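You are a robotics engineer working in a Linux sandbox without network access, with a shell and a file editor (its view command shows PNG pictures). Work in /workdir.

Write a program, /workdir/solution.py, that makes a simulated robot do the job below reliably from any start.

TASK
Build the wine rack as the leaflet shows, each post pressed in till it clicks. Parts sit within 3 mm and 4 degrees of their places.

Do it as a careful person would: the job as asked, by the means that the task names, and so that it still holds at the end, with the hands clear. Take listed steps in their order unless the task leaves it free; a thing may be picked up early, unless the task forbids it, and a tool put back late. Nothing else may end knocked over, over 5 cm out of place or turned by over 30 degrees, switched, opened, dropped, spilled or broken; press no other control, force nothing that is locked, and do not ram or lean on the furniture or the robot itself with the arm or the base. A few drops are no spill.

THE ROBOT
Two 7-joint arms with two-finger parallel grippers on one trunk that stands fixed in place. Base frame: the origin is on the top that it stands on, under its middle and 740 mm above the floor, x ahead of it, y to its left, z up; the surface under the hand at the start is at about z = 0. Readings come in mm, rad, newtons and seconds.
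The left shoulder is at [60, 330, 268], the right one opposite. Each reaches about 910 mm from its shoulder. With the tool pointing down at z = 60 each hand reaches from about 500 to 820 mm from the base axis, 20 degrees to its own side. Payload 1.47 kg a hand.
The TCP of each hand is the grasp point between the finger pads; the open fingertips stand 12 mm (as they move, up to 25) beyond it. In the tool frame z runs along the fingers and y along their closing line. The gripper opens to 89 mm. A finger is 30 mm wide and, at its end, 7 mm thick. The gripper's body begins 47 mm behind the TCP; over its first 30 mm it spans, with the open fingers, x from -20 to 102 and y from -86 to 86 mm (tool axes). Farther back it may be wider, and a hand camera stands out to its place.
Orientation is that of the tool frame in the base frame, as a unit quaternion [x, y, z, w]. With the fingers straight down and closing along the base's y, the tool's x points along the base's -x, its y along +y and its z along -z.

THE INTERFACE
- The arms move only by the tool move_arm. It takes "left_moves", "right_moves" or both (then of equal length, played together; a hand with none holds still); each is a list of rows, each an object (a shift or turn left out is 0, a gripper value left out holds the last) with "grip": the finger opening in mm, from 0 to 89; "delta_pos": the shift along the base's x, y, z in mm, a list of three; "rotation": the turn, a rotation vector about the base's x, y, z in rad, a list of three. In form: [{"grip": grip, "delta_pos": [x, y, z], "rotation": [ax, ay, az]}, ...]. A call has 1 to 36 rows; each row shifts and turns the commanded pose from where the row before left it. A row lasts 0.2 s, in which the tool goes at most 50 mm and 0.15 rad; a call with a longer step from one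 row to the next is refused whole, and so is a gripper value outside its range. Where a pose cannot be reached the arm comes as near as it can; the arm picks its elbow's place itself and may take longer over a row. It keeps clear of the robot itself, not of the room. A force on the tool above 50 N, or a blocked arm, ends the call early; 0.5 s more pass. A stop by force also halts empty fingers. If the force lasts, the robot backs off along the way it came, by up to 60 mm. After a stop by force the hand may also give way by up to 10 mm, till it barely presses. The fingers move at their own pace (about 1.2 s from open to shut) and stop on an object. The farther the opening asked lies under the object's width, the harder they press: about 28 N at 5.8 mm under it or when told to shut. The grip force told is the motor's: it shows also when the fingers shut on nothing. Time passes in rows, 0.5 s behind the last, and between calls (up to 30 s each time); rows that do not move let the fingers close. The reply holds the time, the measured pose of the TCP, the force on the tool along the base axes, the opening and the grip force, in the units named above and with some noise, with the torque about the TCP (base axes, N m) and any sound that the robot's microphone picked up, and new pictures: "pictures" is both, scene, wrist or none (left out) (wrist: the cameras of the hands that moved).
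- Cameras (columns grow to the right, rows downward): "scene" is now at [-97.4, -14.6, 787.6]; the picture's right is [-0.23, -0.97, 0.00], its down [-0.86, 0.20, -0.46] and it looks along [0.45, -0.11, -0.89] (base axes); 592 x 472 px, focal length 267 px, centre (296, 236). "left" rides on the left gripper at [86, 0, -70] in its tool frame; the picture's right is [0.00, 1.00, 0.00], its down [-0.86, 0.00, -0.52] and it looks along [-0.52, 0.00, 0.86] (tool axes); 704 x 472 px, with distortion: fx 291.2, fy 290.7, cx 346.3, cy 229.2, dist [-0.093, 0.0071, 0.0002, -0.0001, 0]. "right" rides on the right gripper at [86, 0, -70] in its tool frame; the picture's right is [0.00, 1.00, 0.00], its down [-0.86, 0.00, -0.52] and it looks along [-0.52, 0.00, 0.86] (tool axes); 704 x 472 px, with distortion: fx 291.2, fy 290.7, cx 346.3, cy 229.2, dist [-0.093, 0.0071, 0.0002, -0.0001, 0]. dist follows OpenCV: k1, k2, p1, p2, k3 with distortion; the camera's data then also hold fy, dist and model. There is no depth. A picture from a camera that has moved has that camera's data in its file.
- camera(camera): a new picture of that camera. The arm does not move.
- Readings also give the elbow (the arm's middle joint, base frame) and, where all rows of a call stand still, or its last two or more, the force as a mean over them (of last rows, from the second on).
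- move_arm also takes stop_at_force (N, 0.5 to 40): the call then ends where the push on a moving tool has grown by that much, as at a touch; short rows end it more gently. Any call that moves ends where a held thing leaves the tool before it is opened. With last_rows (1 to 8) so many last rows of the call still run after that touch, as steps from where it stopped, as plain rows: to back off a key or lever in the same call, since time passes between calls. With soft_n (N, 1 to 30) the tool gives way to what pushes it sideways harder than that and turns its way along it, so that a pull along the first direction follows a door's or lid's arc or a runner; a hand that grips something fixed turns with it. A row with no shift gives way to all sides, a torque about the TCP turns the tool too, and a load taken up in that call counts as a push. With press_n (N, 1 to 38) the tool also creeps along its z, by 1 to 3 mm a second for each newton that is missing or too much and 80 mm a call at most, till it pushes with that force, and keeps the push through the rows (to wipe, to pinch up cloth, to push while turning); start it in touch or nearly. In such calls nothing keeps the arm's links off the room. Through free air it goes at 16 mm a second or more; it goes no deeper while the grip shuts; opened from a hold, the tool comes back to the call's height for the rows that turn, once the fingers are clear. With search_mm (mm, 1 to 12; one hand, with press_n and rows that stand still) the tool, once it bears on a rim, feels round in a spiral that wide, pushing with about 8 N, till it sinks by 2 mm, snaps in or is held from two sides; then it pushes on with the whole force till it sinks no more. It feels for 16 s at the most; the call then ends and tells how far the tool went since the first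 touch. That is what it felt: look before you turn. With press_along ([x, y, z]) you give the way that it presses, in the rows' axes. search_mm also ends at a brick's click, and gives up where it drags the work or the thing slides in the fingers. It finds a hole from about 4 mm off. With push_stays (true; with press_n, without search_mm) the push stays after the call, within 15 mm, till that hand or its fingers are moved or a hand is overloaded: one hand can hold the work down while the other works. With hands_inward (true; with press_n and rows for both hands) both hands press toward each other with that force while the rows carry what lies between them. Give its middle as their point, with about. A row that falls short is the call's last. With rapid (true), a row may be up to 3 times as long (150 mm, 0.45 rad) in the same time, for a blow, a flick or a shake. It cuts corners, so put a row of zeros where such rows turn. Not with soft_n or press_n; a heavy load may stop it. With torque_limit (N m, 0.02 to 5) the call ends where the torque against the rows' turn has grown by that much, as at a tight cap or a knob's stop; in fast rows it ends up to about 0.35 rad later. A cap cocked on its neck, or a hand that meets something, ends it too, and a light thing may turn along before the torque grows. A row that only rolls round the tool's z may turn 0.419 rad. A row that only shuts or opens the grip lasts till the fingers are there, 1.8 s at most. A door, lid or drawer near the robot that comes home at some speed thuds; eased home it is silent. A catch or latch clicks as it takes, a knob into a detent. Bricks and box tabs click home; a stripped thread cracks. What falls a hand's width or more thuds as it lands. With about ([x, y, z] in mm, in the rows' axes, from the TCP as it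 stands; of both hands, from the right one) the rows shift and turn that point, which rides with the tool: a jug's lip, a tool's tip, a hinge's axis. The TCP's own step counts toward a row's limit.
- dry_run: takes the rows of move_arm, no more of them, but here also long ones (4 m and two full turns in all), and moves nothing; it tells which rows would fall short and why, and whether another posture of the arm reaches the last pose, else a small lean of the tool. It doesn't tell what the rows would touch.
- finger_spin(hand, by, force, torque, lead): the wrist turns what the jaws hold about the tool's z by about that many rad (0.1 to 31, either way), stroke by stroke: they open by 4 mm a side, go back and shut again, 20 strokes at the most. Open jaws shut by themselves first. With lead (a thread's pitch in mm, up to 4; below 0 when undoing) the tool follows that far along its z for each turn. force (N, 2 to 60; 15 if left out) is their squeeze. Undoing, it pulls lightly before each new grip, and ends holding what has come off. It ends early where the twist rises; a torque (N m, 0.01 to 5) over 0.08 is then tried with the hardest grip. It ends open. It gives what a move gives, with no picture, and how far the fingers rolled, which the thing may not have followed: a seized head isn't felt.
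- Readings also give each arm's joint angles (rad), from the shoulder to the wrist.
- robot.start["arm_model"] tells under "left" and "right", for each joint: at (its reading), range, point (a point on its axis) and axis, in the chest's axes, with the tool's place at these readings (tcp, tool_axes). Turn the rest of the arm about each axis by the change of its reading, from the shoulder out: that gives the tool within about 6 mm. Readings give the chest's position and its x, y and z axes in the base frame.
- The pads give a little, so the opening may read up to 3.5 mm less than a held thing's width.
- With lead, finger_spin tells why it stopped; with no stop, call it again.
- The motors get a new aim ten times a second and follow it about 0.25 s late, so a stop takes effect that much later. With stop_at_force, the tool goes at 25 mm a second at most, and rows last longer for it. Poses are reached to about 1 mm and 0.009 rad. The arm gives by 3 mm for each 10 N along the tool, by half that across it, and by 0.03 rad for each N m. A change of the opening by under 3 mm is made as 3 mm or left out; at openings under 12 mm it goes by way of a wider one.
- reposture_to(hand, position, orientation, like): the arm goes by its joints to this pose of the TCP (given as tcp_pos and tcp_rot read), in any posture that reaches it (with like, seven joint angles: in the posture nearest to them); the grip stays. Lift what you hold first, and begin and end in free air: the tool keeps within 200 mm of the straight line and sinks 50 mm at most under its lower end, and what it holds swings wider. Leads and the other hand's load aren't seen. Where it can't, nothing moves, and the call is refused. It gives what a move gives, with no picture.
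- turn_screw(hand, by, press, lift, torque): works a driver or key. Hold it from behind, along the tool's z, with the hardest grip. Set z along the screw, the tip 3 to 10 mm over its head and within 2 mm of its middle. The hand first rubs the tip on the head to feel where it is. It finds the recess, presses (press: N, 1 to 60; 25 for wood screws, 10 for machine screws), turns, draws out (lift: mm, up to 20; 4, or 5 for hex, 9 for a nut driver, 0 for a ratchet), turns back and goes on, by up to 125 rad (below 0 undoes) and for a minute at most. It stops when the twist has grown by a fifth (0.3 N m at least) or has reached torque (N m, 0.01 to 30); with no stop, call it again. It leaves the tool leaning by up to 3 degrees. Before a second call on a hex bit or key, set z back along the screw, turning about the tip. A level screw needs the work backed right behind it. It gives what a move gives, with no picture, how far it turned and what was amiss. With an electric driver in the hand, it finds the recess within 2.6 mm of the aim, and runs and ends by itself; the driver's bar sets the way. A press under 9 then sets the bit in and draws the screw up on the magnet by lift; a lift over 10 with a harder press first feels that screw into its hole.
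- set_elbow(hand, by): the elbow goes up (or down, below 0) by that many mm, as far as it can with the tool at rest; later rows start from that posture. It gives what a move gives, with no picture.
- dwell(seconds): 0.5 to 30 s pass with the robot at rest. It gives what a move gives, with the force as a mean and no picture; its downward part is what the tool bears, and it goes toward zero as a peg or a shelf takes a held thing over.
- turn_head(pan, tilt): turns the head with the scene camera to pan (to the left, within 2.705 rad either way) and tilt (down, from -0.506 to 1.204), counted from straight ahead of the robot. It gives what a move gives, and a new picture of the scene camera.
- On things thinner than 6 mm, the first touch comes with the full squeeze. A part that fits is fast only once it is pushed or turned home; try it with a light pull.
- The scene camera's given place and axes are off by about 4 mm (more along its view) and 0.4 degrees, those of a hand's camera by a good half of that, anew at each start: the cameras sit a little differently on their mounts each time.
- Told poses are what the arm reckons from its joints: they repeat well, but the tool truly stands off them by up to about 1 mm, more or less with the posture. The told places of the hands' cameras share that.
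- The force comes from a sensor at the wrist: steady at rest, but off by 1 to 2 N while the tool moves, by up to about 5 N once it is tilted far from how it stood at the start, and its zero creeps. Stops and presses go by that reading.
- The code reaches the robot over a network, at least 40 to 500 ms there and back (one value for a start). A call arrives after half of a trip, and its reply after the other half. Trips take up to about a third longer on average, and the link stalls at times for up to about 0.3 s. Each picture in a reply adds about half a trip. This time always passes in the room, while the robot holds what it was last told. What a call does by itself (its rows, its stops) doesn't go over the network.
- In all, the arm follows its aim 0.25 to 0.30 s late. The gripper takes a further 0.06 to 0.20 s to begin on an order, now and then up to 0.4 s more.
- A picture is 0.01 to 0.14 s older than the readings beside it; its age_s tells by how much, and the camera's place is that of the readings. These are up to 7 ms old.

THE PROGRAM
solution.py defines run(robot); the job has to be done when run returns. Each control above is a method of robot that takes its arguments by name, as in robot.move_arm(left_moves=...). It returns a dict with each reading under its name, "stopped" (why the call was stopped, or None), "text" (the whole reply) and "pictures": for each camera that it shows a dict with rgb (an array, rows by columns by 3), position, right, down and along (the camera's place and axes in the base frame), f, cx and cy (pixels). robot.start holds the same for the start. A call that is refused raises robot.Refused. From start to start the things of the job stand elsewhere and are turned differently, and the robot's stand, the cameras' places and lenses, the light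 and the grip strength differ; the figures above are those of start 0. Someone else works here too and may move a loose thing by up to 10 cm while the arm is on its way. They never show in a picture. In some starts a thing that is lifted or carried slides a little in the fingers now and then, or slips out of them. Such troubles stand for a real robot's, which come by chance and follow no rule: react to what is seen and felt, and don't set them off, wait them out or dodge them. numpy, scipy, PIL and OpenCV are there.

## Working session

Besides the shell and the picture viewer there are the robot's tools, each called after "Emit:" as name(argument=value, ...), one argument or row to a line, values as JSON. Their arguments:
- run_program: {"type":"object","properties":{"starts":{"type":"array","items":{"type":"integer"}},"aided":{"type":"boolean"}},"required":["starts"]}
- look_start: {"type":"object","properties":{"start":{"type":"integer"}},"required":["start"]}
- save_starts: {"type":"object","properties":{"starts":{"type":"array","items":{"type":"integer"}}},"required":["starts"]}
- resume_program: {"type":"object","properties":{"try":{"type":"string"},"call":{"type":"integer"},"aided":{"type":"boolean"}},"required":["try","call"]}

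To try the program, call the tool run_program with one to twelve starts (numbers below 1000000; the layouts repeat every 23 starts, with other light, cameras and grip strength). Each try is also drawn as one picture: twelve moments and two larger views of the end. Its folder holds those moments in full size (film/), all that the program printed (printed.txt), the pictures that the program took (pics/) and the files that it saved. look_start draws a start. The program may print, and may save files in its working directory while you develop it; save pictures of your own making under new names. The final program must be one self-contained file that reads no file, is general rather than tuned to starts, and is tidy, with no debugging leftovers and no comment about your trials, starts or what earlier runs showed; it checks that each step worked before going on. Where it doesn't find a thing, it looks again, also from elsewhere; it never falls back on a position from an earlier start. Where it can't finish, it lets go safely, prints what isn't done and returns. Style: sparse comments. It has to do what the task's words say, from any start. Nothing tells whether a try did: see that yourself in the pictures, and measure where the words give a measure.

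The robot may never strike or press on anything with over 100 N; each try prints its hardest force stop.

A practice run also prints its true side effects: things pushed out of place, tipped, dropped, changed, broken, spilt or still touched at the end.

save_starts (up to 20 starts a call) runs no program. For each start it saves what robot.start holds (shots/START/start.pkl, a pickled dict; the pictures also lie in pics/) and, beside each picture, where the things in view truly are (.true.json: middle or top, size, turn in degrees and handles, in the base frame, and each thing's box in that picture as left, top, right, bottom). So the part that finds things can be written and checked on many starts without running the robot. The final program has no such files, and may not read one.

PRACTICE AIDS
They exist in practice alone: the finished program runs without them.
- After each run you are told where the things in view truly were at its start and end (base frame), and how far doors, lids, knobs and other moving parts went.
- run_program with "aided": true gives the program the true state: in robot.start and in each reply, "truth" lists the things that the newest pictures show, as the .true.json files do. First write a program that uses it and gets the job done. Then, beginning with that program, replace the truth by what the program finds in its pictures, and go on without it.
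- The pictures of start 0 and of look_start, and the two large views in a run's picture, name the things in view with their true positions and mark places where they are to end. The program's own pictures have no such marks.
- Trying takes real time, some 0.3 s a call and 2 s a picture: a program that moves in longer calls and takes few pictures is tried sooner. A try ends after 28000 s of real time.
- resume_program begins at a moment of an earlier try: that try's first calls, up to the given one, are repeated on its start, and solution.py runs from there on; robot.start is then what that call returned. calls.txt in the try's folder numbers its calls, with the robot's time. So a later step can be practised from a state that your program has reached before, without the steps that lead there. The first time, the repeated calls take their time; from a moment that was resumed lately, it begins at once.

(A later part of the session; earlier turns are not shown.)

```bash
cd /workdir && cat src/c_vision.py
```

```text
from b_shapes import *  # DEV


# ---------------------------------------------------------------- pictures

COLOURS = {"table": [(-0.65, 0, 0), (0.15, 0, 0)],
           "cream": [(-0.2, 0.07, 0.09), (0.45, 0.05, 0.05)],
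           "base": [(-0.65, 0.37, 0.45), (-0.05, 0.32, 0.44)],
           "pine": [(-0.7, 0.23, 0.36), (0, 0.2, 0.36), (0.4, 0.07, 0.21)],
           "ochre": [(-0.6, 0.27, 0.48), (0.1, 0.24, 0.45)],
           "walnut": [(-1.7, 0.31, 0.22), (-0.6, 0.43, 0.37)],
           "black": [(-1.6, 0.14, 0.15), (-1.9, 0.03, 0.02), (-1.0, 0.05, 0.04)],
           "red": [(-1.3, 0.8, -0.06), (-0.5, 1.0, -0.13)]}
UNSEEN, OTHER = -2, -1
LABEL = {name: number for number, name in enumerate(COLOURS)}


def tones(rgb, white):
    """Log brightness, red over green and green over blue, relative to the table's colour."""
    return np.log(rgb / white + 0.04) @ np.array([[1 / 3, 1, 0], [1 / 3, -1, 1], [1 / 3, 0, -1]])


def colour_labels(rgb, white):
    tone = tones(rgb.reshape(-1, 3), white)
    misses = []
    for name, corners in COLOURS.items():
        spread = np.array([0.3, 0.12, 0.07] if name == "red" else [0.2, 0.035, 0.05])
        samples = np.concatenate([np.linspace(a, b, 4) for a, b in zip(corners, corners[1:])]) / spread
        scaled = tone / spread
        misses.append(((samples ** 2).sum(1) - 2 * scaled @ samples.T).min(1) + (scaled ** 2).sum(1))
    return np.where(np.min(misses, 0) < 9, np.argmin(misses, 0), OTHER).astype(np.int8).reshape(rgb.shape[:-1])


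def lattice(xs, ys, zs):
    return np.stack(np.meshgrid(xs, ys, zs, indexing="ij"), -1).reshape(-1, 3).astype(float)


TABLE_SPOTS = lattice(np.arange(0, 700, 16), np.arange(-480, 480, 16), [0])


def first_hits(eye, points, solids):
    """At what share of the way from the eye to each point a solid is met; 1 if none is."""
    if not len(solids) or not len(points):
        return np.ones(len(points))
    middle = points.mean(0)
    ray, radius = middle - eye, np.linalg.norm(points - middle, axis=1).max()
    t = np.clip((solids[:, 0] - eye) @ ray / (ray @ ray), 0, 1)
    off = np.linalg.norm(solids[:, 0] - eye - t[:, None] * ray, axis=1)
    solids = solids[off < radius + np.linalg.norm(solids[:, 4], axis=1)]
    axes, half = solids[:, 1:4], solids[:, None, 4]
    origin = np.einsum("kij,kj->ki", axes, eye - solids[:, 0])[:, None]
    way = (points - eye) @ np.swapaxes(axes, 1, 2)
    way[np.abs(way) < 1e-9] = 1e-9
    a, b = (-half - origin) / way, (half - origin) / way
    enter, leave = np.minimum(a, b).max(-1), np.maximum(a, b).min(-1)
    rod = solids[:, 5, 0] > 0
    o, w = origin[rod, :, :2], way[rod, :, :2]
    ww, ow = (w * w).sum(-1), (o * w).sum(-1)
    root = np.sqrt(np.maximum(ow ** 2 - ww * ((o * o).sum(-1) - half[rod, :, 0] ** 2), 0))
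    enter[rod], leave[rod] = np.maximum(enter[rod], (-ow - root) / ww), np.minimum(leave[rod], (-ow + root) / ww)
    return np.where((enter < leave) & (leave > 0), enter, 1).min(0, initial=1)


class Lens:
    """What is learnt about one hand camera: where it sits on the tool and how far off that is told."""

    def __init__(self):
        self.mount, self.count, self.error, self.white = np.eye(4), 0, np.eye(4), None

    def note(self, mount):
        self.count += 1
        self.mount = blend(self.mount, mount, 1 / self.count)


class View:
    def __init__(self, picture, lens, tool, opening):
        axes = np.array([picture["right"], picture["down"], picture["along"]]).T
        self.told = frame(picture["position"], Rotation.from_matrix(axes).as_matrix())
        self.lens = lens
        lens.note(inverse(tool) @ self.told)
        self.tool = self.told @ inverse(lens.mount)
        self.focal = np.array([picture["f"], picture.get("fy", picture["f"])])
        self.centre = np.array([picture["cx"], picture["cy"]])
        self.dist = np.array(picture.get("dist", np.zeros(5)), float)
        self.image = cv2.GaussianBlur(np.asarray(picture["rgb"], np.float32), (0, 0), 0.7)
        self.size = np.array(self.image.shape[1::-1])
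        self.fingers = placed(self.tool, gripper_solids(opening)[:11])
        self.blockers = np.zeros((0, 6, 3))

    @property
    def pose(self):
        return self.told @ self.lens.error

    def pixels(self, local):
        depth = np.maximum(local[..., 2], 1.0)
        x, y = np.clip(local[..., 0] / depth, -2, 2), np.clip(local[..., 1] / depth, -2, 2)
        k1, k2, p1, p2, k3 = self.dist
        r2 = x * x + y * y
        scale = 1 + r2 * (k1 + r2 * (k2 + r2 * k3))
        return np.stack([x * scale + 2 * p1 * x * y + p2 * (r2 + 2 * x * x),
                         y * scale + p1 * (r2 + 2 * y * y) + 2 * p2 * x * y], -1) * self.focal + self.centre

    def project(self, points):
        return self.pixels(apply(inverse(self.pose), points))

    def inside(self, pixels, margin=4):
        return ((pixels > margin) & (pixels < self.size - 1 - margin)).all(-1)

    def sees(self, points, solids=()):
        seen = self.inside(self.project(points))
        blockers = np.concatenate([grown(self.fingers, 1.0), self.blockers, *solids])
        seen[seen] = first_hits(self.pose[:3, 3], points[seen], blockers) >= 1
        return seen

    def sample(self, pixels):
        grid = pixels.astype(np.float32)
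        return cv2.remap(self.image, grid[..., 0], grid[..., 1], cv2.INTER_LINEAR, borderMode=cv2.BORDER_REPLICATE)

    def colours_at(self, points):
        return self.sample(self.project(points)[None])[0] if len(points) else np.zeros((0, 3))

    def table_colours(self):
        return self.colours_at(TABLE_SPOTS[self.sees(TABLE_SPOTS)])

    def white(self):
        """The table's colour at this picture's exposure."""
        tone = tones(self.table_colours(), self.lens.white)
        level = tone[(np.abs(tone[:, 1:]) < 0.025).all(1) & (tone[:, 0] > -0.7), 0]
        return self.lens.white * (np.exp(np.percentile(level, 60)) - 0.04 if len(level) > 15 else 1)

    def labels(self):
        return colour_labels(self.image[::2, ::2], self.white)

    def labels_at(self, points, solids, table):
        """The colour shown at each point, leaving out what the solids hide and what lies beside the table."""
        eye, cell = self.pose[:3, 3], 4
        grid = lattice(*(np.arange(cell / 2, size, cell) for size in self.size), [0])[:, None, :2]
        flat = cv2.undistortPoints((grid - self.centre) / self.focal, np.eye(3), self.dist)[:, 0]
        rays = unit(np.c_[flat, np.ones(len(flat))]) @ self.pose[:3, :3].T
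        solids = np.concatenate([self.fingers, self.blockers, solids])
        depth = np.concatenate([2000 * first_hits(eye, eye + 2000 * some, solids) for some in np.array_split(rays, 24)])
        ground = eye + rays * eye[2] / np.maximum(-rays[:, 2:], 1e-6)
        beside = ((ground[:, :2] < table[0]) | (ground[:, :2] > table[1])).any(1)
        shape = (-1, len(np.arange(cell / 2, self.size[1], cell)))
        depth = cv2.erode(depth.reshape(shape), np.ones((3, 3)))
        local = apply(inverse(self.pose), points)
        pixels = self.pixels(local)
        seen = np.flatnonzero(self.inside(pixels))
        u, v = pixels[seen].T
        coarse = (u / cell).astype(int), (v / cell).astype(int)
        shown = self.labels[(v / 2 + 0.5).astype(int), (u / 2 + 0.5).astype(int)]
        masked = (np.linalg.norm(local[seen], axis=1) > depth[coarse]) | beside.reshape(shape)[coarse] & (shown != LABEL["red"])
        labels = np.full(len(points), UNSEEN, np.int8)
        labels[seen] = np.where(masked, UNSEEN, shown)
        return labels


# ---------------------------------------------------------------- fitting shapes to edges

def outline(view, shape, pose, others):
    """Points (part frame) of the edges that this view should show, with tangents and weights."""
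    eye = apply(inverse(pose), view.pose[:3, 3])
    points, tangents, face_a, face_b, weights = np.moveaxis(shape.edges, 1, 0)
    sight = unit(eye - points)
    facing = np.stack([(face_a * sight).sum(1), (face_b * sight).sum(1)])
    keep = (facing.max(0) > 0.1) & (np.abs(facing.min(0) - 0.06) > 0.06)
    points, tangents, weights = [points[keep]], [tangents[keep]], [weights[keep, 0]]
    toward = (eye - shape.sides[:, :3]) * [1, 1, 0]
    ratio = shape.sides[:, 3:4] / np.maximum(np.linalg.norm(toward, axis=1, keepdims=True), 1e-6)
    keep = ratio[:, 0] < 0.5
    sides, toward, ratio = shape.sides[keep], unit(toward[keep]), ratio[keep]
    for s in SIGNS:
        points.append(sides[:, :3] + sides[:, 3:4] * (ratio * toward + s * np.sqrt(1 - ratio ** 2) * np.cross(EZ, toward)))
        tangents.append(np.tile(EZ, (len(sides), 1)))
        weights.append(sides[:, 4])
    points, tangents, weights = np.concatenate(points), np.concatenate(tangents), np.concatenate(weights)
    own = placed(pose, grown(shape.solids, -0.9))
    seen = view.sees(apply(pose, points), [own, others])
    return points[seen], tangents[seen], weights[seen]


class Matches:
    """The picture's edges nearest to a shape's outline, searched across the outline."""

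    def __init__(self, view, shape, pose, others, reach_mm, least_px=2.0):
        self.view = view
        self.points, tangents, self.weights = outline(view, shape, pose, others)
        self.expected = self.weights.copy()
        self.pixels = self.normals = np.zeros((0, 2))
        if not len(self.points):
            return
        to_camera = inverse(view.pose) @ pose
        local = apply(to_camera, self.points)
        pixels = view.pixels(local)
        along = unit(view.pixels(apply(to_camera, self.points + 0.2 * tangents)) - pixels)
        self.normals = along[:, ::-1] * [1, -1]
        reach = np.clip(reach_mm * view.focal[0] / np.linalg.norm(local, axis=1), least_px, 30)[:, None]
        steps = np.arange(-np.ceil(reach.max()) - 2, np.ceil(reach.max()) + 2.1, 0.5)
        across = pixels[:, None] + steps[:, None] * self.normals[:, None]
        profile = sum(view.sample(across + k * along[:, None]) for k in (-1.2, 0, 1.2)) / 3
        change, steps = profile[:, 4:] - profile[:, :-4], steps[2:-2]
        level = cv2.blur(profile.mean(-1), (9, 1))[:, 2:-2] + 30
        slope = np.sqrt((change ** 2).mean(-1) + 3 * change.var(-1))
        strength = slope / level
        peak = np.zeros(slope.shape, bool)
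        peak[:, 1:-1] = (slope[:, 1:-1] >= slope[:, 2:]) & (slope[:, 1:-1] > slope[:, :-2])
        score = peak * (np.abs(steps) <= reach) * np.minimum(strength, 0.25) * np.exp(-0.7 * (steps / reach) ** 2)
        rows, best = np.arange(len(score)), np.clip(score.argmax(1), 1, len(steps) - 2)
        a, b, c = slope[rows, best - 1], slope[rows, best], slope[rows, best + 1]
        offset = steps[best] + 0.25 * np.clip((a - c) / np.minimum(a - 2 * b + c, -1e-6), -1, 1)
        self.pixels = pixels + offset[:, None] * self.normals
        self.weights = self.weights * (score[rows, best] > 0) * np.clip((strength[rows, best] - 0.025) / 0.06, 0, 1)

    def linearise(self, pose):
        """Misfits (px) and their slopes for a twist of the part (base axes, about its middle) and of the lens."""
        camera = self.view.pose
        world = apply(pose, self.points)
        local = apply(inverse(camera), world)
        pixels = self.view.pixels(local)
        misfit = ((pixels - self.pixels) * self.normals).sum(1)
        slope = np.stack([((self.view.pixels(local + 0.1 * e) - pixels) * self.normals).sum(1) * 10 for e in np.eye(3)], 1)
        in_base = slope @ camera[:3, :3].T
        return misfit, np.hstack([in_base, np.cross(world - pose[:3, 3], in_base)]), -np.hstack([slope, np.cross(local, slope)])

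    def trust(self, misfit, scale):
        return self.weights / (1 + (misfit / scale) ** 2) ** 2


def twisted(pose, twist):
    turned = Rotation.from_rotvec(twist[3:]) * Rotation.from_matrix(pose[:3, :3])
    return frame(pose[:3, 3] + twist[:3], turned.as_matrix())


def stiffness(shift, spin, axes=np.eye(3)):
    """Prior on a twist: standard deviations (mm, rad) along the given axes."""
    sigma = np.concatenate([np.broadcast_to(shift, 3), np.broadcast_to(spin, 3)])
    basis = np.kron(np.eye(2), axes)
    return basis @ np.diag(sigma ** -2.0) @ basis.T


ON_TABLE = stiffness([20, 20, 0.02], [2e-4, 2e-4, 0.3])
NO_SOLIDS = np.zeros((0, 6, 3))


class Part:
    """A thing on the table or in a hand; `prior` tells which ways it is free to have moved."""

    def __init__(self, kind, pose, prior=ON_TABLE):
        self.kind, self.shape, self.pose, self.prior = kind, SHAPES[kind], pose, prior

    @property
    def solids(self):
        return placed(self.pose, self.shape.solids)

    @property
    def position(self):
        return self.pose[:3, 3]


class Fit:
    """A shape's pose refined against some views; `support` is the share of its outline that they show."""

    def __init__(self, shape, pose, views, others=NO_SOLIDS, prior=ON_TABLE, reach=(6.0, 3.0, 1.0)):
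        self.pose, self.prior = pose, prior
        for reach_mm in reach:
            matches = [Matches(view, shape, self.pose, others, reach_mm) for view in views]
            matches = [m for m in matches if len(m.points)]
            for scale in (0.8 + reach_mm, 0.8 + reach_mm / 2, 0.7 + reach_mm / 4):
                self.information = prior.copy()
                pull = prior @ np.concatenate(step_between(pose, self.pose))
                for match in matches:
                    misfit, slope, _ = match.linearise(self.pose)
                    weighted = slope.T * match.trust(misfit, scale)
                    self.information += weighted @ slope
                    pull += weighted @ misfit
                self.pose = twisted(self.pose, -np.linalg.solve(self.information, pull))
        self.seen = sum(match.expected.sum() for match in matches)
        found = sum(match.trust(match.linearise(self.pose)[0], 1.8).sum() for match in matches)
        self.support = found / max(self.seen, 1.0)


def calibrate(parts, views, solids_besides):
    """Refines the parts' poses and the hand cameras' errors together."""
    lenses = list({id(view.lens): view.lens for view in views}.values())
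    starts = [part.pose for part in parts]
    priors = [part.prior for part in parts] + [stiffness(3.0, 0.006)] * len(lenses)
    size = 6 * (len(parts) + len(lenses))
    for reach_mm in (7.0, 5.0, 3.0, 2.0, 1.0):
        matches = [(i, Matches(view, part.shape, part.pose, others, reach_mm))
                   for i, (part, others) in enumerate(zip(parts, map(solids_besides, parts))) for view in views]
        for scale in (0.8 + reach_mm, 0.8 + reach_mm / 2, 0.6 + reach_mm / 4):
            information, pull = np.zeros((size, size)), np.zeros(size)
            offsets = [step_between(start, part.pose) for start, part in zip(starts, parts)]
            offsets += [step_between(np.eye(4), lens.error) for lens in lenses]
            for i, (prior, offset) in enumerate(zip(priors, offsets)):
                information[6 * i:6 * i + 6, 6 * i:6 * i + 6] = prior
                pull[6 * i:6 * i + 6] = prior @ np.concatenate(offset)
            for i, match in matches:
                if len(match.points):
                    misfit, of_part, of_lens = match.linearise(parts[i].pose)
                    j = len(parts) + lenses.index(match.view.lens)
                    index = np.r_[6 * i:6 * i + 6, 6 * j:6 * j + 6]
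                    slope = np.hstack([of_part, of_lens])
                    weighted = slope.T * match.trust(misfit, scale)
                    information[np.ix_(index, index)] += weighted @ slope
                    pull[index] += weighted @ misfit
            step = -np.linalg.solve(information, pull).reshape(-1, 6)
            for part, twist in zip(parts, step):
                part.pose = twisted(part.pose, twist)
            for lens, twist in zip(lenses, step[len(parts):]):
                lens.error = lens.error @ twisted(np.eye(4), twist)


def tint(shape, pose, views, others):
    """The share of the shape's visible faces that show its colour."""
    points, normals = apply(pose, shape.skin[:, 0] - 2 * shape.skin[:, 1]), shape.skin[:, 1] @ pose[:3, :3].T
    own, labels = placed(pose, grown(shape.solids, -1)), [np.zeros(0, np.int8)]
    for view in views:
        seen = (unit(view.pose[:3, 3] - points) * normals).sum(1) > 0.4
        seen[seen] = view.sees(points[seen] + 3 * normals[seen], [own, others])
        labels.append(colour_labels(view.colours_at(points[seen]), view.white))
    labels = np.concatenate(labels)
    return ((labels == LABEL[shape.colour]).sum() + 0.5) / (len(labels) + 1)
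```

```bash
cd /workdir && cat src/c_search.py src/d_kin.py
```

```text
from c_vision import *  # DEV


# ---------------------------------------------------------------- searching by colour

ANYWHERE = np.array([[-3000.0, -3000.0], [3000.0, 3000.0]])
RAILS = ("neck rail", "bottle rail")


class Cloud:
    """The colours that some views show at the cells of a block of space."""

    CELL = 5.0

    def __init__(self, views, low, high, solids=NO_SOLIDS, table=ANYWHERE):
        axes = [np.arange(a, b + 1, self.CELL) for a, b in zip(low, high)]
        self.low, self.shape, self.points = np.array(low, float), [len(axis) for axis in axes], lattice(*axes)
        self.labels = np.array([view.labels_at(self.points, solids, table) for view in views])
        self.seen = (self.labels != UNSEEN).sum(0)

    def votes(self, colour):
        return (self.labels == LABEL[colour]).sum(0)

    def evidence(self, colour):
        share = (self.votes(colour) - self.votes("table")) / np.maximum(self.seen, 2)
        return ndimage.gaussian_filter(np.maximum(share, 0).reshape(self.shape), 0.7, mode="nearest")

    def erase(self, colour, pose, half):
        within = (np.abs(apply(inverse(pose), self.points)) < half).all(1)
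        self.labels[within & (self.labels == LABEL[colour])] = OTHER

    def best_place(self, colour, core, halo, attitudes, heights, random):
        """The pose that has most of the colour at its core points and least at its halo points."""
        field = np.pad(self.evidence(colour), 1)
        offsets = np.concatenate([core, halo])
        weights = np.r_[np.full(len(core), 1 / len(core)), np.full(len(halo), -0.5 / max(len(halo), 1))]

        def scores(centres, rots, order):
            cells = (centres[:, None] + offsets @ np.swapaxes(rots, -1, -2) - self.low) / self.CELL + 1
            return ndimage.map_coordinates(field, np.moveaxis(cells, -1, 0), order=order, prefilter=False) @ weights

        z = self.points[:, 2]
        seeds = self.points[(field[1:-1, 1:-1, 1:-1].ravel() > 0.25) & (z >= heights[0]) & (z <= heights[1])]
        if not len(seeds):
            return None, 0.0
        seeds = random.permutation(seeds)[:int(6e6 / len(attitudes) / len(offsets))]
        table = np.array([scores(seeds, rot, 0) for rot in attitudes])
        attitude, seed = np.unravel_index(table.argmax(), table.shape)
        pose, level = frame(seeds[seed], attitudes[attitude]), np.allclose(attitudes[:, 2, 2], 1)
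        for size in (1, 1, 0.6, 0.4, 0.25):
            twists = size * random.normal(size=(300, 6)) * ([7, 7, 0, 0, 0, 0.05] if level else [6, 6, 4, 0.07, 0.07, 0.07])
            found = scores(pose[:3, 3] + twists[:, :3], rotvec(twists[:, 3:]) @ pose[:3, :3], 1)
            pose = twisted(pose, twists[np.argsort(-found)[:12]].mean(0))
        return pose, found.max()


def attitudes(yaws, tilts=(0,)):
    """Rotations of the x axis to so many headings at each of these tilts (degrees)."""
    return Rotation.from_euler("ZY", [(yaw * 360 / yaws, tilt) for tilt in tilts for yaw in range(yaws)
                                      if tilt or yaw < yaws / 2], degrees=True).as_matrix()


def footprint(length, width):
    """Points inside a flat rectangle and points round it."""
    xs, ys = np.linspace(-1, 1, 11) * (length / 2 - 5), np.linspace(-1, 1, 1 + int(width / 30)) * max(width / 2 - 11, 0)
    sides = lattice(xs[1::2], np.array(SIGNS) * (width / 2 + 9), [0])
    return lattice(xs, ys, [0]), np.concatenate([sides, lattice(np.array(SIGNS) * (length / 2 + 8), ys, [0])])


def resting_poses(kind, axis):
    """How a part whose length runs along the x axis of `axis` may rest on the table or in a holder."""
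    flat = frame(axis[:3, 3] * [1, 1, 0], rotvec(EZ * heading(axis)))
    if kind == "base":
        return [flat @ frame(18 * EZ)]
    if kind == "holder":
        return [flat @ turn(EZ, a) @ frame([0, -28, 9]) for a in (0, np.pi)]
    if kind == "post" and abs(axis[2, 0]) > 0.7:
        return [frame(flat[:3, 3] + 51 * EZ)]
    if kind == "post":
        return [flat @ frame(11 * EZ) @ turn(EY, s * np.pi / 2) for s in SIGNS]
    height, off = (16, 7) if kind == "top bar" else (18, 0)
    return ([flat @ frame(height * EZ) @ turn(EX, a) for a in (0, np.pi)]
            + [flat @ frame(11 * EZ) @ turn(EX, s * np.pi / 2) @ frame(-off * EZ) for s in SIGNS])


def leaning_poses(kind, axis):
    if kind == "post":
        return [axis @ turn(EY, s * np.pi / 2) for s in SIGNS]
    return [axis @ turn(EX, k * np.pi / 4) @ frame(-7 * EZ * (kind == "top bar")) for k in range(8)]


LOOSE = stiffness(12, 0.25)
NEARLY_FLAT = stiffness([20, 20, 3], [0.01, 0.01, 0.3])
WIDE_REACH = (9.0, 5.0, 3.0, 1.5)


def best_views(views, pose, solids, count=5):
    spots = apply(pose, np.vstack([np.eye(3), -np.eye(3)]) * [50, 12, 20])
    worth = [view.sees(spots, [solids]).mean() / np.linalg.norm(view.pose[:3, 3] - pose[:3, 3]) for view in views]
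    return [views[i] for i in np.argsort(worth)[::-1][:count] if worth[i] > 0]


def locate(kind, cloud, random, leaning=False):
    """Takes the likeliest patch for this kind of part out of the cloud, as a frame with x along its length."""
    shape = SHAPES[kind]
    length, width = (POST_BODY, WIDTH) if kind == "post" else 2 * shape.half[:2]
    if kind == "post":
        turns, heights = attitudes(24, (0, 20, 40, 65, 90)), (5, 300)
    elif leaning and width < 30:
        turns, heights = attitudes(60, (0, 6, 13, 22, 35)), (5, 300)
    else:
        turns, heights = attitudes(72), (10, 25) if kind == "top bar" else (15, 15)
    axis, score = cloud.best_place(shape.colour, *footprint(length, width), turns, heights, random)
    if score < 0.15:
        return None
    cloud.erase(shape.colour, axis, [length / 2 + 8, width / 2 + 5, 22])
    return axis


def credit(shape, fit, views, solids):
    """How well the views bear out a fit, by its edges and by its colour."""
    return min(fit.support, 1.5 * tint(shape, fit.pose, views, solids))


def fit_sliding(shape, pose, views, solids, prior):
    """A fit that is also tried some way along the part's length, where few edges tell its place."""
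    first = Fit(shape, pose, views, solids, prior, WIDE_REACH)
    along = first.pose[:3, shape.half.argmax()]
    return max([first] + [Fit(shape, shifted(first.pose, way * along), views, solids, prior) for way in (-18, -9, 9, 18)],
               key=lambda fit: fit.support - 0.02 * (fit is not first))


def identify(kind, axis, views, solids, leaning=False):
    """The best fit among the ways that such a part can lie along this axis, and its credit."""
    shape, views = SHAPES[kind], best_views(views, axis, solids)
    trials = [(pose, NEARLY_FLAT if kind == "top bar" else ON_TABLE) for pose in resting_poses(kind, axis)]
    if leaning and kind != "base":
        trials += [(pose, LOOSE) for pose in leaning_poses(kind, axis)]

    def merit(fit):
        return fit.support - 0.03 * (fit.prior is LOOSE)

    fits = [Fit(shape, pose, views, solids, prior, WIDE_REACH) for pose, prior in trials]
    first = np.array([f.support for f in fits])  # DEV
    fits = [fit_sliding(shape, fit.pose, views, solids, fit.prior) for fit in sorted(fits, key=merit)[-3:]]
    best = max(fits, key=merit)
    report("   identify", kind, show(axis), show(best.pose), first, np.array([f.support for f in fits]), len(views), tint(shape, best.pose, views, solids))  # DEV
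    return best, credit(shape, best, views, solids)


def find_table(ground):
    """The table's corners (low, high) from a cloud of the plane z = 0."""
    grey = (ground.votes("table") > ground.seen / 3).reshape(ground.shape[:2])
    patches, _ = ndimage.label(ndimage.binary_opening(grey, iterations=2))
    sizes = np.bincount(patches.ravel())
    grey = (patches > 0) & (sizes[patches] > 0.05 * sizes[1:].max())
    spans = [np.flatnonzero(grey.sum(1 - axis) > 25)[[0, -1]] for axis in (0, 1)]
    return ground.low[:2] + ground.CELL * np.array(spans).T


def find_leaflet(ground, table, random):
    """The leaflet's stand as a solid that leans back from its foot, or none."""
    ground.labels[:, ground.points[:, 0] > table[1, 0] - 10] = OTHER
    across = np.linspace(-205, 205, 15)
    core = np.concatenate([lattice([0, 8], across, [0]), lattice([40, 80], [-205, 205], [0])])
    halo = np.concatenate([lattice([-14], across, [0]), lattice([0, 40, 80], [-225, 225], [0])])
    turns = Rotation.from_rotvec(np.outer(np.linspace(-0.8, 0.8, 33), EZ)).as_matrix()
    foot, score = ground.best_place("cream", core, halo, turns, (0, 0), random)
    report("   leaflet", show(foot), score)  # DEV
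    if score < 0.15:
        return NO_SOLIDS
    return placed(foot @ turn(EY, 0.3), span((-12, 330), (-222, 222), (0, 330))[None])
from a_geom import *  # DEV


# ---------------------------------------------------------------- arm kinematics

def dot(a, b):
    return (a * b).sum(-1)


def spin_matrices(axis, angle):
    K = np.cross(axis[..., None, :], -np.eye(3))
    s, c = np.sin(angle)[..., None, None], np.cos(angle)[..., None, None]
    return np.eye(3) + s * K + (1 - c) * (K @ K)


def times(R, v):
    return np.einsum("...ij,...j->...i", R, v)


def angle_about(axis, a, b):
    return np.arctan2(dot(axis, np.cross(a, b)), dot(a, b) - dot(axis, a) * dot(axis, b))


def angles_for_dot(axis, a, b, value):
    """Both angles by which `a` turns about `axis` to have that dot product with `b`."""
    along = dot(axis, a) * dot(axis, b)
    cos, sin = dot(a, b) - along, dot(np.cross(axis, a), b)
    ratio = (value - along) / np.maximum(np.hypot(cos, sin), 1e-9)
    spread = np.arccos(np.where(np.abs(ratio) <= 1, ratio, np.nan))
    return np.arctan2(sin, cos) + np.stack([spread, -spread])


class Kinematics:
    """One arm, restated with all joints at zero. Joints 1-3 meet, and so do 5 and 6."""

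    def __init__(self, model, chest):
        self.points = apply(chest, model["point"])
        self.axes = unit(np.array(model["axis"]) @ chest[:3, :3].T)
        self.tool = chest @ frame(model["tcp"], Rotation.from_matrix(np.array(model["tool_axes"]).T).as_matrix())
        self.low, self.high = np.array(model["range"]).T
        links = self.links(-np.array(model["at"]))
        self.points = np.array([apply(links[i], self.points[i]) for i in range(7)])
        self.axes = np.array([links[i, :3, :3] @ self.axes[i] for i in range(7)])
        self.tool = links[6] @ self.tool
        self.shoulder = self.points[1]

    def links(self, q):
        joint = np.zeros(np.shape(q) + (4, 4))
        joint[..., :3, :3] = spin_matrices(self.axes, np.asarray(q))
        joint[..., :3, 3] = self.points - times(joint[..., :3, :3], self.points)
        joint[..., 3, 3] = 1
        for i in range(1, 7):
            joint[..., i, :, :] = joint[..., i - 1, :, :] @ joint[..., i, :, :]
        return joint

    def forward(self, q):
        return self.links(q)[..., 6, :, :] @ self.tool

    def jacobian(self, q):
        links = self.links(q)
        pose = links[..., 6, :, :] @ self.tool
        axes = times(links[..., :3, :3], self.axes)
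        points = times(links[..., :3, :3], self.points) + links[..., :3, 3]
        linear = np.cross(axes, pose[..., None, :3, 3] - points) / 300
        return pose, np.swapaxes(np.concatenate([linear, axes], -1), -1, -2)

    def slack(self, q):
        return np.minimum(q - self.low, self.high - q).min(-1)

    def postures(self, T, count=72):
        """The postures that reach T, sampled along the last joint."""
        a, p, S = self.axes, self.points, self.shoulder
        q7 = np.linspace(self.low[6], self.high[6], count)
        G = T @ inverse(self.tool)
        undo = spin_matrices(a[6], -q7)
        R6 = G[:3, :3] @ undo
        reach = apply(G, times(undo, p[4] - p[6]) + p[6]) - S
        upper, fore = S - p[3], p[4] - p[3]
        q4 = angles_for_dot(a[3], fore, upper, (dot(fore, fore) + dot(upper, upper) - dot(reach, reach)) / 2)
        R4 = spin_matrices(a[3], q4)
        bent, line = unit(times(R4, fore) - upper), unit(reach)
        normal = unit(np.cross(bent, line))
        onto = spin_matrices(normal, angle_about(normal, bent, line))
        swivel = angles_for_dot(line, times(onto @ R4, a[4]), times(R6, a[5]), dot(a[4], a[5]))
        R3 = spin_matrices(line, swivel) @ onto
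        aim = times(R3, a[2])
        q2 = angles_for_dot(a[1], a[2], a[0], dot(aim, a[0]))
        R2 = spin_matrices(a[1], q2)
        q1 = angle_about(a[0], times(R2, a[2]), aim)
        rest = np.swapaxes(spin_matrices(a[0], q1) @ R2, -1, -2) @ R3
        q3 = angle_about(a[2], a[1], times(rest, a[1]))
        rest = np.swapaxes(R3 @ R4, -1, -2) @ R6
        q5 = angle_about(a[4], a[5], times(rest, a[5]))
        q6 = -angle_about(a[5], a[4], times(np.swapaxes(rest, -1, -2), a[4]))
        q = np.stack(np.broadcast_arrays(q1, q2, q3, q4, q5, q6, q7), -1).reshape(-1, 7)
        q = q[np.isfinite(q).all(1)]
        q = self.low + (q - self.low) % (2 * np.pi)
        return q[self.slack(q) >= 0]

    def follow(self, q, poses):
        """The postures that least joint motion passes through along these poses; NaN once it falls short."""
        q, path = np.array(q, float), []
        for T in poses:
            for last in (False, False, False, True):
                pose, J = self.jacobian(q)
                spin = 0.5 * np.cross(np.swapaxes(pose[..., :3, :3], -1, -2), T[:3, :3].T).sum(-2)
                error = np.concatenate([(T[:3, 3] - pose[..., :3, 3]) / 300, spin], -1)
                if last:
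                    break
                Jt = np.swapaxes(J, -1, -2)
                q = q + (Jt @ np.linalg.solve(J @ Jt + 1e-3 * np.eye(6), error[..., None]))[..., 0]
            path.append(np.where(np.abs(error).max(-1, keepdims=True) < 0.004, q, np.nan))
        return np.stack(path, -2)
```

```bash
cd /workdir && cat src/e_arm.py src/f_rig.py src/z_dev.py
```

```text
from c_search import *  # DEV
from d_kin import *  # DEV


# ---------------------------------------------------------------- clearances

def extent(solids):
    return (np.abs(solids[..., 1:4, :]) * solids[..., 4, :, None]).sum(-2)


def nearest_in(solids, points):
    """The nearest point of each box, or of each cylinder's axis."""
    half = solids[:, 4] * np.where(solids[:, 5, :1] > 0, EZ, 1)
    local = np.clip(times(solids[:, 1:4], points - solids[:, 0]), -half, half)
    return solids[:, 0] + (local[:, :, None] * solids[:, 1:4]).sum(1)


def gaps(a, b):
    """A lower bound on the distance of each pair of solids, below zero where they overlap."""
    on_b = nearest_in(b, nearest_in(a, nearest_in(b, a[:, 0])))
    crossed = np.cross(a[:, 1:4, None], b[:, None, 1:4]).reshape(-1, 9, 3)
    normals = np.concatenate([a[:, 1:4], b[:, 1:4], crossed, (on_b - nearest_in(a, on_b))[:, None]], 1)
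    normals = unit(normals + 1e-6 * EZ)
    gap = np.abs(times(normals, b[:, 0] - a[:, 0]))
    for solids in (a, b):
        x, y, z = np.moveaxis(np.abs(normals @ np.swapaxes(solids[:, 1:4], 1, 2)) * solids[:, None, 4], -1, 0)
        gap -= z + np.where(solids[:, 5, :1] > 0, np.hypot(x, y), x + y)
    return gap.max(1)


def clearance(movers, others, cap=30.0):
    """The least gap, up to `cap`, from each set of movers (n, m, 6, 3) to the other solids."""
    apart = (np.abs(movers[:, :, None, 0] - others[..., None, :, 0, :])
             - extent(movers)[:, :, None] - extent(others)[..., None, :, :])
    n, i, j = np.nonzero((apart < cap).all(-1))
    least = np.full(len(movers), float(cap))
    np.minimum.at(least, n, gaps(movers[n, i], others[j] if others.ndim == 3 else others[n, j]))
    return least


def slab_below(height):
    return span((-2000, 2000), (-2000, 2000), (-100, height))[None]


ALONG_Y = rotvec(EX * np.pi / 2)
POLE = np.array([box([0, 0, 45], [52, 52, 47], round_=True), span((-45, 58), (-28, 28), (0, 175)),
                 span((-35, 35), (-28, 28), (0, 700)), span((-150, 35), (-70, 70), (690, 860))])
LIMBS = [(0, span((-50, 50), (-92, 92), (-112, 0))), (0, box([0, 0, 0], [55, 55, 92], ALONG_Y, True)),
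         (1, span((-48, 48), (-88, 88), (0, 140))), (1, box([0, 0, 190], [46, 46, 55], round_=True)),
         (2, span((-44, 55), (-85, 85), (215, 315))), (2, box([52, 0, 293], [50, 50, 100], ALONG_Y, True)),
         (3, span((-68, 30), (-90, 90), (285, 400))), (3, box([-25, 0, 455], [46, 46, 60], round_=True)),
         (4, span((-63, 8), (-72, 72), (515, 675))), (5, span((-142, 10), (-55, 55), (593, 680)))]


# ---------------------------------------------------------------- one arm

class Arm:
    """An arm's state, its solids and its ways through free air."""

    def __init__(self, name, start):
        self.name, self.side = name, 1 if name == "left" else -1
        chest = frame(start["chest position"], np.array(start["chest axes"]).T)
        self.kin = Kinematics(start["arm_model"][name], chest)
        at_shoulder = frame(self.kin.shoulder)
        self.limbs = [(joint, placed(at_shoulder, solid[None])) for joint, solid in LIMBS]
        self.column = placed(at_shoulder, np.array([box([0, 0, -190], [65, 65, 80], round_=True),
                                                    span((-110, 0), (-30, 30), (-270, -200))]))
        self.lens = Lens()
        self.held, self.grasp, self.in_hand = None, None, np.eye(4)
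        self.read(start)
        self.aim, self.landings = self.pose, 1

    def read(self, reply):
        self.pose = frame(reply[self.name + "_tcp_pos"], Rotation.from_quat(reply[self.name + "_tcp_rot"]).as_matrix())
        self.q = np.array(reply[self.name + "_joint angles"], float)
        self.force = np.array(reply[self.name + "_force"], float)
        self.opening = max(float(reply[self.name + "_gripper_width"]), 0.0)
        if self.held:
            self.held.pose = self.pose @ self.in_hand

    def take(self, part, grasp, in_hand=None):
        self.held, self.grasp, self.in_hand = part, grasp, inverse(grasp.pose) if in_hand is None else in_hand
        part.pose = self.pose @ self.in_hand

    def landed(self, goal):
        """Keeps track of the commanded pose, round which the tool lands with a little scatter."""
        shift, spin = gap_between(self.pose, goal)
        self.landings = self.landings + 1 if shift < 2 and spin < 0.02 else 1
        self.aim = twisted(goal, np.concatenate(step_between(goal, self.pose)) / min(self.landings, 6))

    def hand(self, opening=None):
        """The gripper's solids in the tool frame, with those of what it holds first."""
        load = placed(self.in_hand, self.held.shape.solids) if self.held else NO_SOLIDS
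        return np.concatenate([load, gripper_solids(self.opening if opening is None else opening)])

    def solids_at(self, postures, hand):
        links = self.kin.links(postures)
        limbs = np.concatenate([placed(links[:, joint], solid) for joint, solid in self.limbs], 1)
        return limbs, placed(links[:, 6] @ self.kin.tool, hand)

    def solids(self, posture=None, hand=None):
        limbs, hand = self.solids_at((self.q if posture is None else posture)[None], self.hand() if hand is None else hand)
        return np.concatenate([self.column, limbs[0], hand[0]])

    def own_room(self, limbs, hand, cap=30.0):
        far = np.concatenate([limbs[:, 8:], hand], 1)
        return np.min([clearance(far, self.column, cap), clearance(far, limbs[:, :4], cap),
                       clearance(hand[:, :-1], limbs[:, 4:9], cap) + 10], 0)

    def room(self, postures, hand, obstacles, cap=30.0):
        limbs, hand = self.solids_at(postures, hand)
        return np.minimum(clearance(np.concatenate([limbs[:, 2:], hand], 1), obstacles, cap), self.own_room(limbs, hand, cap))

    def awkwardness(self, postures):
        """Low for postures with the elbow up, the wrist unfolded and every joint far from its ends."""
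        elbow = self.kin.links(postures)[..., 3, :, :] @ np.append(self.kin.points[3], 1)
        return (6 * np.maximum(0.45 - self.kin.slack(postures), 0) + np.maximum(500 - elbow[..., 2], 0) / 150
                + 2 * np.maximum(0.35 - postures[..., 5], 0) + 4 * np.maximum(0.75 - postures[..., 3], 0)
                + 0.25 * np.abs(postures[..., [2, 4]]).sum(-1))

    def stance(self, poses, hand, obstacles, near=None):
        """The best posture at the first pose from which the arm can follow the others, and its cost."""
        postures = self.kin.postures(poses[-1])
        postures = postures[self.kin.slack(postures) > 0.06]
        if not len(postures):
            return None, np.inf
        travel = np.abs(postures - (self.q if near is None else near))
        cost = self.awkwardness(postures) + 0.25 * travel.max(1) + 0.05 * travel.sum(1)
        order = np.argsort(cost)
        for batch in (order[:12], order[12:200:4]):
            if not len(batch):
                break
            paths = self.kin.follow(postures[batch], poses[::-1])
            good = (self.kin.slack(np.nan_to_num(paths, nan=9.0)) > 0.06).all(1)
            paths, batch = paths[good], batch[good]
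            if not len(batch):
                continue
            ends = paths[:, [0, -1]].reshape(-1, 7)
            limbs, at_hand = self.solids_at(ends, hand)
            room = np.minimum(clearance(limbs[:, 2:], obstacles, 40), self.own_room(limbs, at_hand, 40)).reshape(-1, 2).min(1)
            total = (cost[batch] + self.awkwardness(paths[:, -1]) - self.awkwardness(paths[:, 0]) / 2
                     + np.where(room > 6, (40 - room) / 20, np.inf))
            if np.isfinite(total.min()):
                return paths[total.argmin(), -1], total.min()
        return None, np.inf

    def route(self, goal, obstacles, random, direct=True):
        """Postures joined by straight lines in joint space that lead to the goal through free air."""
        hand, ends = self.hand(), np.array([self.q, goal])
        tight = np.minimum(self.room(ends, hand, obstacles) - 3, 18)

        def free(a, b):
            line = np.linspace(a, b, 2 + int(np.abs(b - a) @ JOINT_SWEEP / 25))
            away = np.abs(line[:, None] - ends) @ JOINT_SWEEP
            need = np.minimum((tight + 0.03 * np.maximum(away - 60, 0)).min(1), 18)
            return all((self.room(line[k::4], hand, obstacles, 20) >= need[k::4]).all() for k in (2, 0, 1, 3) if k < len(line))

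        if direct and free(*ends):
            return [goal]
        trees = [[(ends[0], None)], [(ends[1], None)]]
        ceiling = max(self.kin.forward(ends)[:, 2, 3].max() + 60, 450)
        for attempt in range(900):
            via = np.average(ends, 0, random.random(2) + 1e-6) + (0.08 + attempt / 600) * random.normal(size=7)
            via = np.clip(via, self.kin.low + 0.15, self.kin.high - 0.15)
            if self.kin.forward(via)[2, 3] > ceiling + attempt / 5 or self.room(via[None], hand, obstacles, 20)[0] < 20:
                continue
            nodes = []
            for tree in trees:
                parent = min(tree, key=lambda node: np.abs(node[0] - via) @ JOINT_SWEEP)
                if free(parent[0], via):
                    tree.append((via, parent))
                    nodes.append(tree[-1])
            if len(nodes) == 2:
                path = lineage(nodes[0])[::-1] + lineage(nodes[1])[1:]
                way, at = [], 0
                while at < len(path) - 1:
                    at = next(k for k in range(len(path) - 1, at, -1) if k == at + 1
                              or (at or k < len(path) - 1) and free(path[at], path[k]))
                    way.append(path[at])
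                return way
        return None

    def stride(self, goal):
        """The farthest posture toward the goal that the robot will go to along the straight joint line."""
        for share in (1, 0.5, 0.33, 0.2, 0.1):
            line = np.linspace(self.q, self.q + share * (goal - self.q), 13)
            points = self.kin.forward(line)[:, :3, 3]
            off = np.linalg.norm(points - np.linspace(points[0], points[-1], 13), axis=1).max()
            if off < 130 and points[:, 2].min() > points[[0, -1], 2].min() - 30 and np.abs(line[-1] - self.q).max() < 2.6:
                break
        return line[-1]


JOINT_SWEEP = np.array([600, 650, 450, 550, 280, 300, 120])


def lineage(node):
    return [node[0]] + (lineage(node[1]) if node[1] else [])
from e_arm import *  # DEV


# ---------------------------------------------------------------- the robot and what it knows of the table

class Setback(Exception):
    """A step did not go as planned."""


class Dropped(Setback):
    pass


FLOOR = 45.0
REST = np.array([150.0, 650.0, 380.0])
UNSURVEYED = np.array([span((530, 1200), (-900, 900), (0, 420)), slab_below(150)[0]])


class Rig:
    def __init__(self, robot):
        self.robot = robot
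        self.arms = [Arm(name, robot.start) for name in HANDS]
        self.parts, self.scenery = [], UNSURVEYED
        self.random = np.random.default_rng(0)
        self.sounds, self.clues = [], []

    def lose(self, part):
        if part in self.parts:
            self.parts.remove(part)
            self.clues.append(part.position)

    def other(self, arm):
        return self.arms[arm is self.arms[0]]

    def solids(self, without=()):
        """The solids of all parts that no hand holds."""
        skip = [*without, *(arm.held for arm in self.arms)]
        return np.concatenate([NO_SOLIDS] + [part.solids for part in self.parts if part not in skip])

    def obstacles(self, arm, without=(), parked=False):
        other = self.other(arm)
        partner = other.solids()[:4] if parked else other.solids()
        return np.concatenate([self.solids(without), self.scenery, POLE, grown(partner, 8), slab_below(0)])

    def call(self, control, **arguments):
        reply = getattr(self.robot, control)(**arguments)
        trace(control, arguments, reply)  # DEV
        self.text = [l for l in reply["text"].split("\n") if not l.startswith(("left_", "right_", "chest", "head", "clock", "left joints", "right joints"))]  # DEV
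        self.sounds += [line[6:].strip() for line in reply["text"].splitlines() if line.startswith("heard:")]
        for arm in self.arms:
            arm.read(reply)
            if reply["stopped"] or "press_n" in arguments:
                arm.aim, arm.landings = arm.pose, 1
        for arm in self.arms:
            if arm.held and arm.opening < 14:
                part, arm.held = arm.held, None
                self.lose(part)
                raise Dropped(f"the {part.kind} slipped out of the {arm.name} hand")
        return reply

    def rows(self, arm, rows, **options):
        return self.call("move_arm", **{arm.name + "_moves": rows}, **options)

    def move(self, arm, goal, pace=40.0, **options):
        """A straight move of the tool at `pace` mm a row; tells whether a touch stopped it."""
        shift, spin = step_between(arm.aim, goal)
        count = min(math.ceil(max(np.linalg.norm(shift) / pace, np.linalg.norm(spin) / 0.12, 1)), 36)
        arm.aim = goal
        reply = self.rows(arm, [{"delta_pos": (shift / count).tolist(), "rotation": (spin / count).tolist()}] * count, **options)
        report("      res", np.r_[step_between(goal, arm.pose)[0], 100 * step_between(goal, arm.pose)[1]], arm.landings)  # DEV
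        if not reply["stopped"] and np.linalg.norm(arm.force) < 7:
            arm.landed(goal)
        return bool(reply["stopped"])

    def reach(self, arm, goal, pace=25.0, within=1.0):
        """A straight move through free air that has to arrive."""
        for _ in range(4):
            if self.move(arm, goal, pace):
                break
            shift, spin = gap_between(arm.pose, goal)
            if shift < within and spin < within / 80:
                return
        if gap_between(arm.pose, goal)[0] > within + 2:
            raise Setback(f"the {arm.name} arm fell short")

    def grip(self, arm, opening):
        self.rows(arm, [{"grip": float(opening)}])

    def swing(self, arm, via):
        """Follows one straight line in joint space; tells whether the robot kept to it."""
        while True:
            step = arm.stride(via)
            pose = arm.kin.forward(step)
            try:
                self.call("reposture_to", hand=arm.name, position=pose[:3, 3].tolist(), like=step.tolist(),
                          orientation=Rotation.from_matrix(pose[:3, :3]).as_quat().tolist())
            except self.robot.Refused:
                return False
            arm.landings = 2
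            arm.landed(pose)
            if np.abs(arm.q - step).max() > 0.3:
                return False
            if np.allclose(step, via):
                return True

    def travel(self, arm, posture):
        """Takes the arm by its joints to the posture, around everything that is known."""
        obstacles = np.concatenate([self.obstacles(arm), slab_below(FLOOR)])
        for attempt in range(6):
            way = arm.route(posture, obstacles, self.random, direct=attempt in (0, 1))
            if way is None:
                break
            if all(self.swing(arm, via) for via in way):
                return
            if gap_between(arm.pose, arm.kin.forward(posture))[0] < 5 and np.abs(arm.q - posture).max() < 0.6:
                return
        raise Setback(f"the {arm.name} arm found no free way")

    def go_to(self, arm, poses):
        """Travels to the handiest of these tool poses; tells whether any was in reach."""
        obstacles, hand = self.obstacles(arm), arm.hand()
        poses = np.array(poses)
        poses = poses[clearance(placed(poses, hand), obstacles) > 15]
        stances = [arm.stance([pose], hand, obstacles) for pose in poses]
        posture, cost = min(stances, key=lambda stance: stance[1], default=(None, np.inf))
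        if posture is not None:
            self.travel(arm, posture)
        return posture is not None

    def is_parked(self, arm):
        return np.linalg.norm(arm.pose[:3, 3] - REST * [1, arm.side, 1]) < 30

    def park(self, arm):
        rests = [tool_down(REST * [1, arm.side, 1], yaw) for yaw in np.arange(8) * np.pi / 4]
        if not self.is_parked(arm) and not self.go_to(arm, rests):
            raise Setback(f"the {arm.name} arm can't be parked")

    def look(self, arm):
        picture = self.robot.camera(camera=arm.name)["pictures"][arm.name]
        view = View(picture, arm.lens, arm.pose, arm.opening)
        view.blockers = np.concatenate([arm.solids()[:11], self.other(arm).solids(), POLE])
        keep_picture(self, arm, picture, view)  # DEV
        return view
import pickle, time  # DEV
np.set_printoptions(precision=2, suppress=True, linewidth=200)  # DEV
SHOTS, CALLS, T0, TRACE = [], [0], time.time(), open("trace.txt", "w")  # DEV


def trace(control, arguments, reply):  # DEV
    CALLS[0] += 1  # DEV
    h = arguments.get("hand") or ("left" if "left_moves" in arguments else "right")  # DEV
    rows = arguments.get(h + "_moves", [])  # DEV
    opts = {k: v for k, v in arguments.items() if k not in ("hand", "position", "orientation", "like", "left_moves", "right_moves")}  # DEV
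    extra = [l for l in reply["text"].split("\n") if not l.startswith(("left_", "right_", "chest", "head", "clock", "left joints", "right joints"))]  # DEV
    what = "rep dq %.2f" % np.abs(np.array(arguments["like"]) - reply[h + "_joint angles"]).max() if "like" in arguments else "%d rows %s %s" % (len(rows), np.round(np.sum([r.get("delta_pos", [0, 0, 0]) for r in rows], 0), 1), rows[0].get("grip", "") if rows else "")  # DEV
    TRACE.write("   #%d t=%.0f/%.0f %s %s %s -> %s F%s w%.1f %s" % (CALLS[0], reply["clock"], time.time() - T0, h, what, opts or "", reply[h + "_tcp_pos"], reply[h + "_force"], reply[h + "_gripper_width"], extra or "") + "\n"); TRACE.flush()  # DEV


def keep_picture(rig, arm, picture, view):  # DEV
    CALLS[0] += 1  # DEV
    meta = {k: v for k, v in picture.items() if k != "rgb"}  # DEV
    view.number = CALLS[0]  # DEV
    SHOTS.append(dict(n=CALLS[0], hand=arm.name, meta=meta, pose=arm.pose, opening=arm.opening, blockers=view.blockers, error=arm.lens.error, parts=[(p.kind, p.pose, p is arm.held) for p in rig.parts]))  # DEV
    pickle.dump(SHOTS, open("shots.pkl", "wb"))  # DEV


def show(T):  # DEV
    return np.r_[T[:3, 3], np.degrees(Rotation.from_matrix(T[:3, :3]).as_euler("ZYX"))]  # DEV


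def report(*words):  # DEV
    TRACE.write(" ".join(str(round(w, 2) if isinstance(w, float) else w) for w in words) + "\n"); TRACE.flush()  # DEV
```

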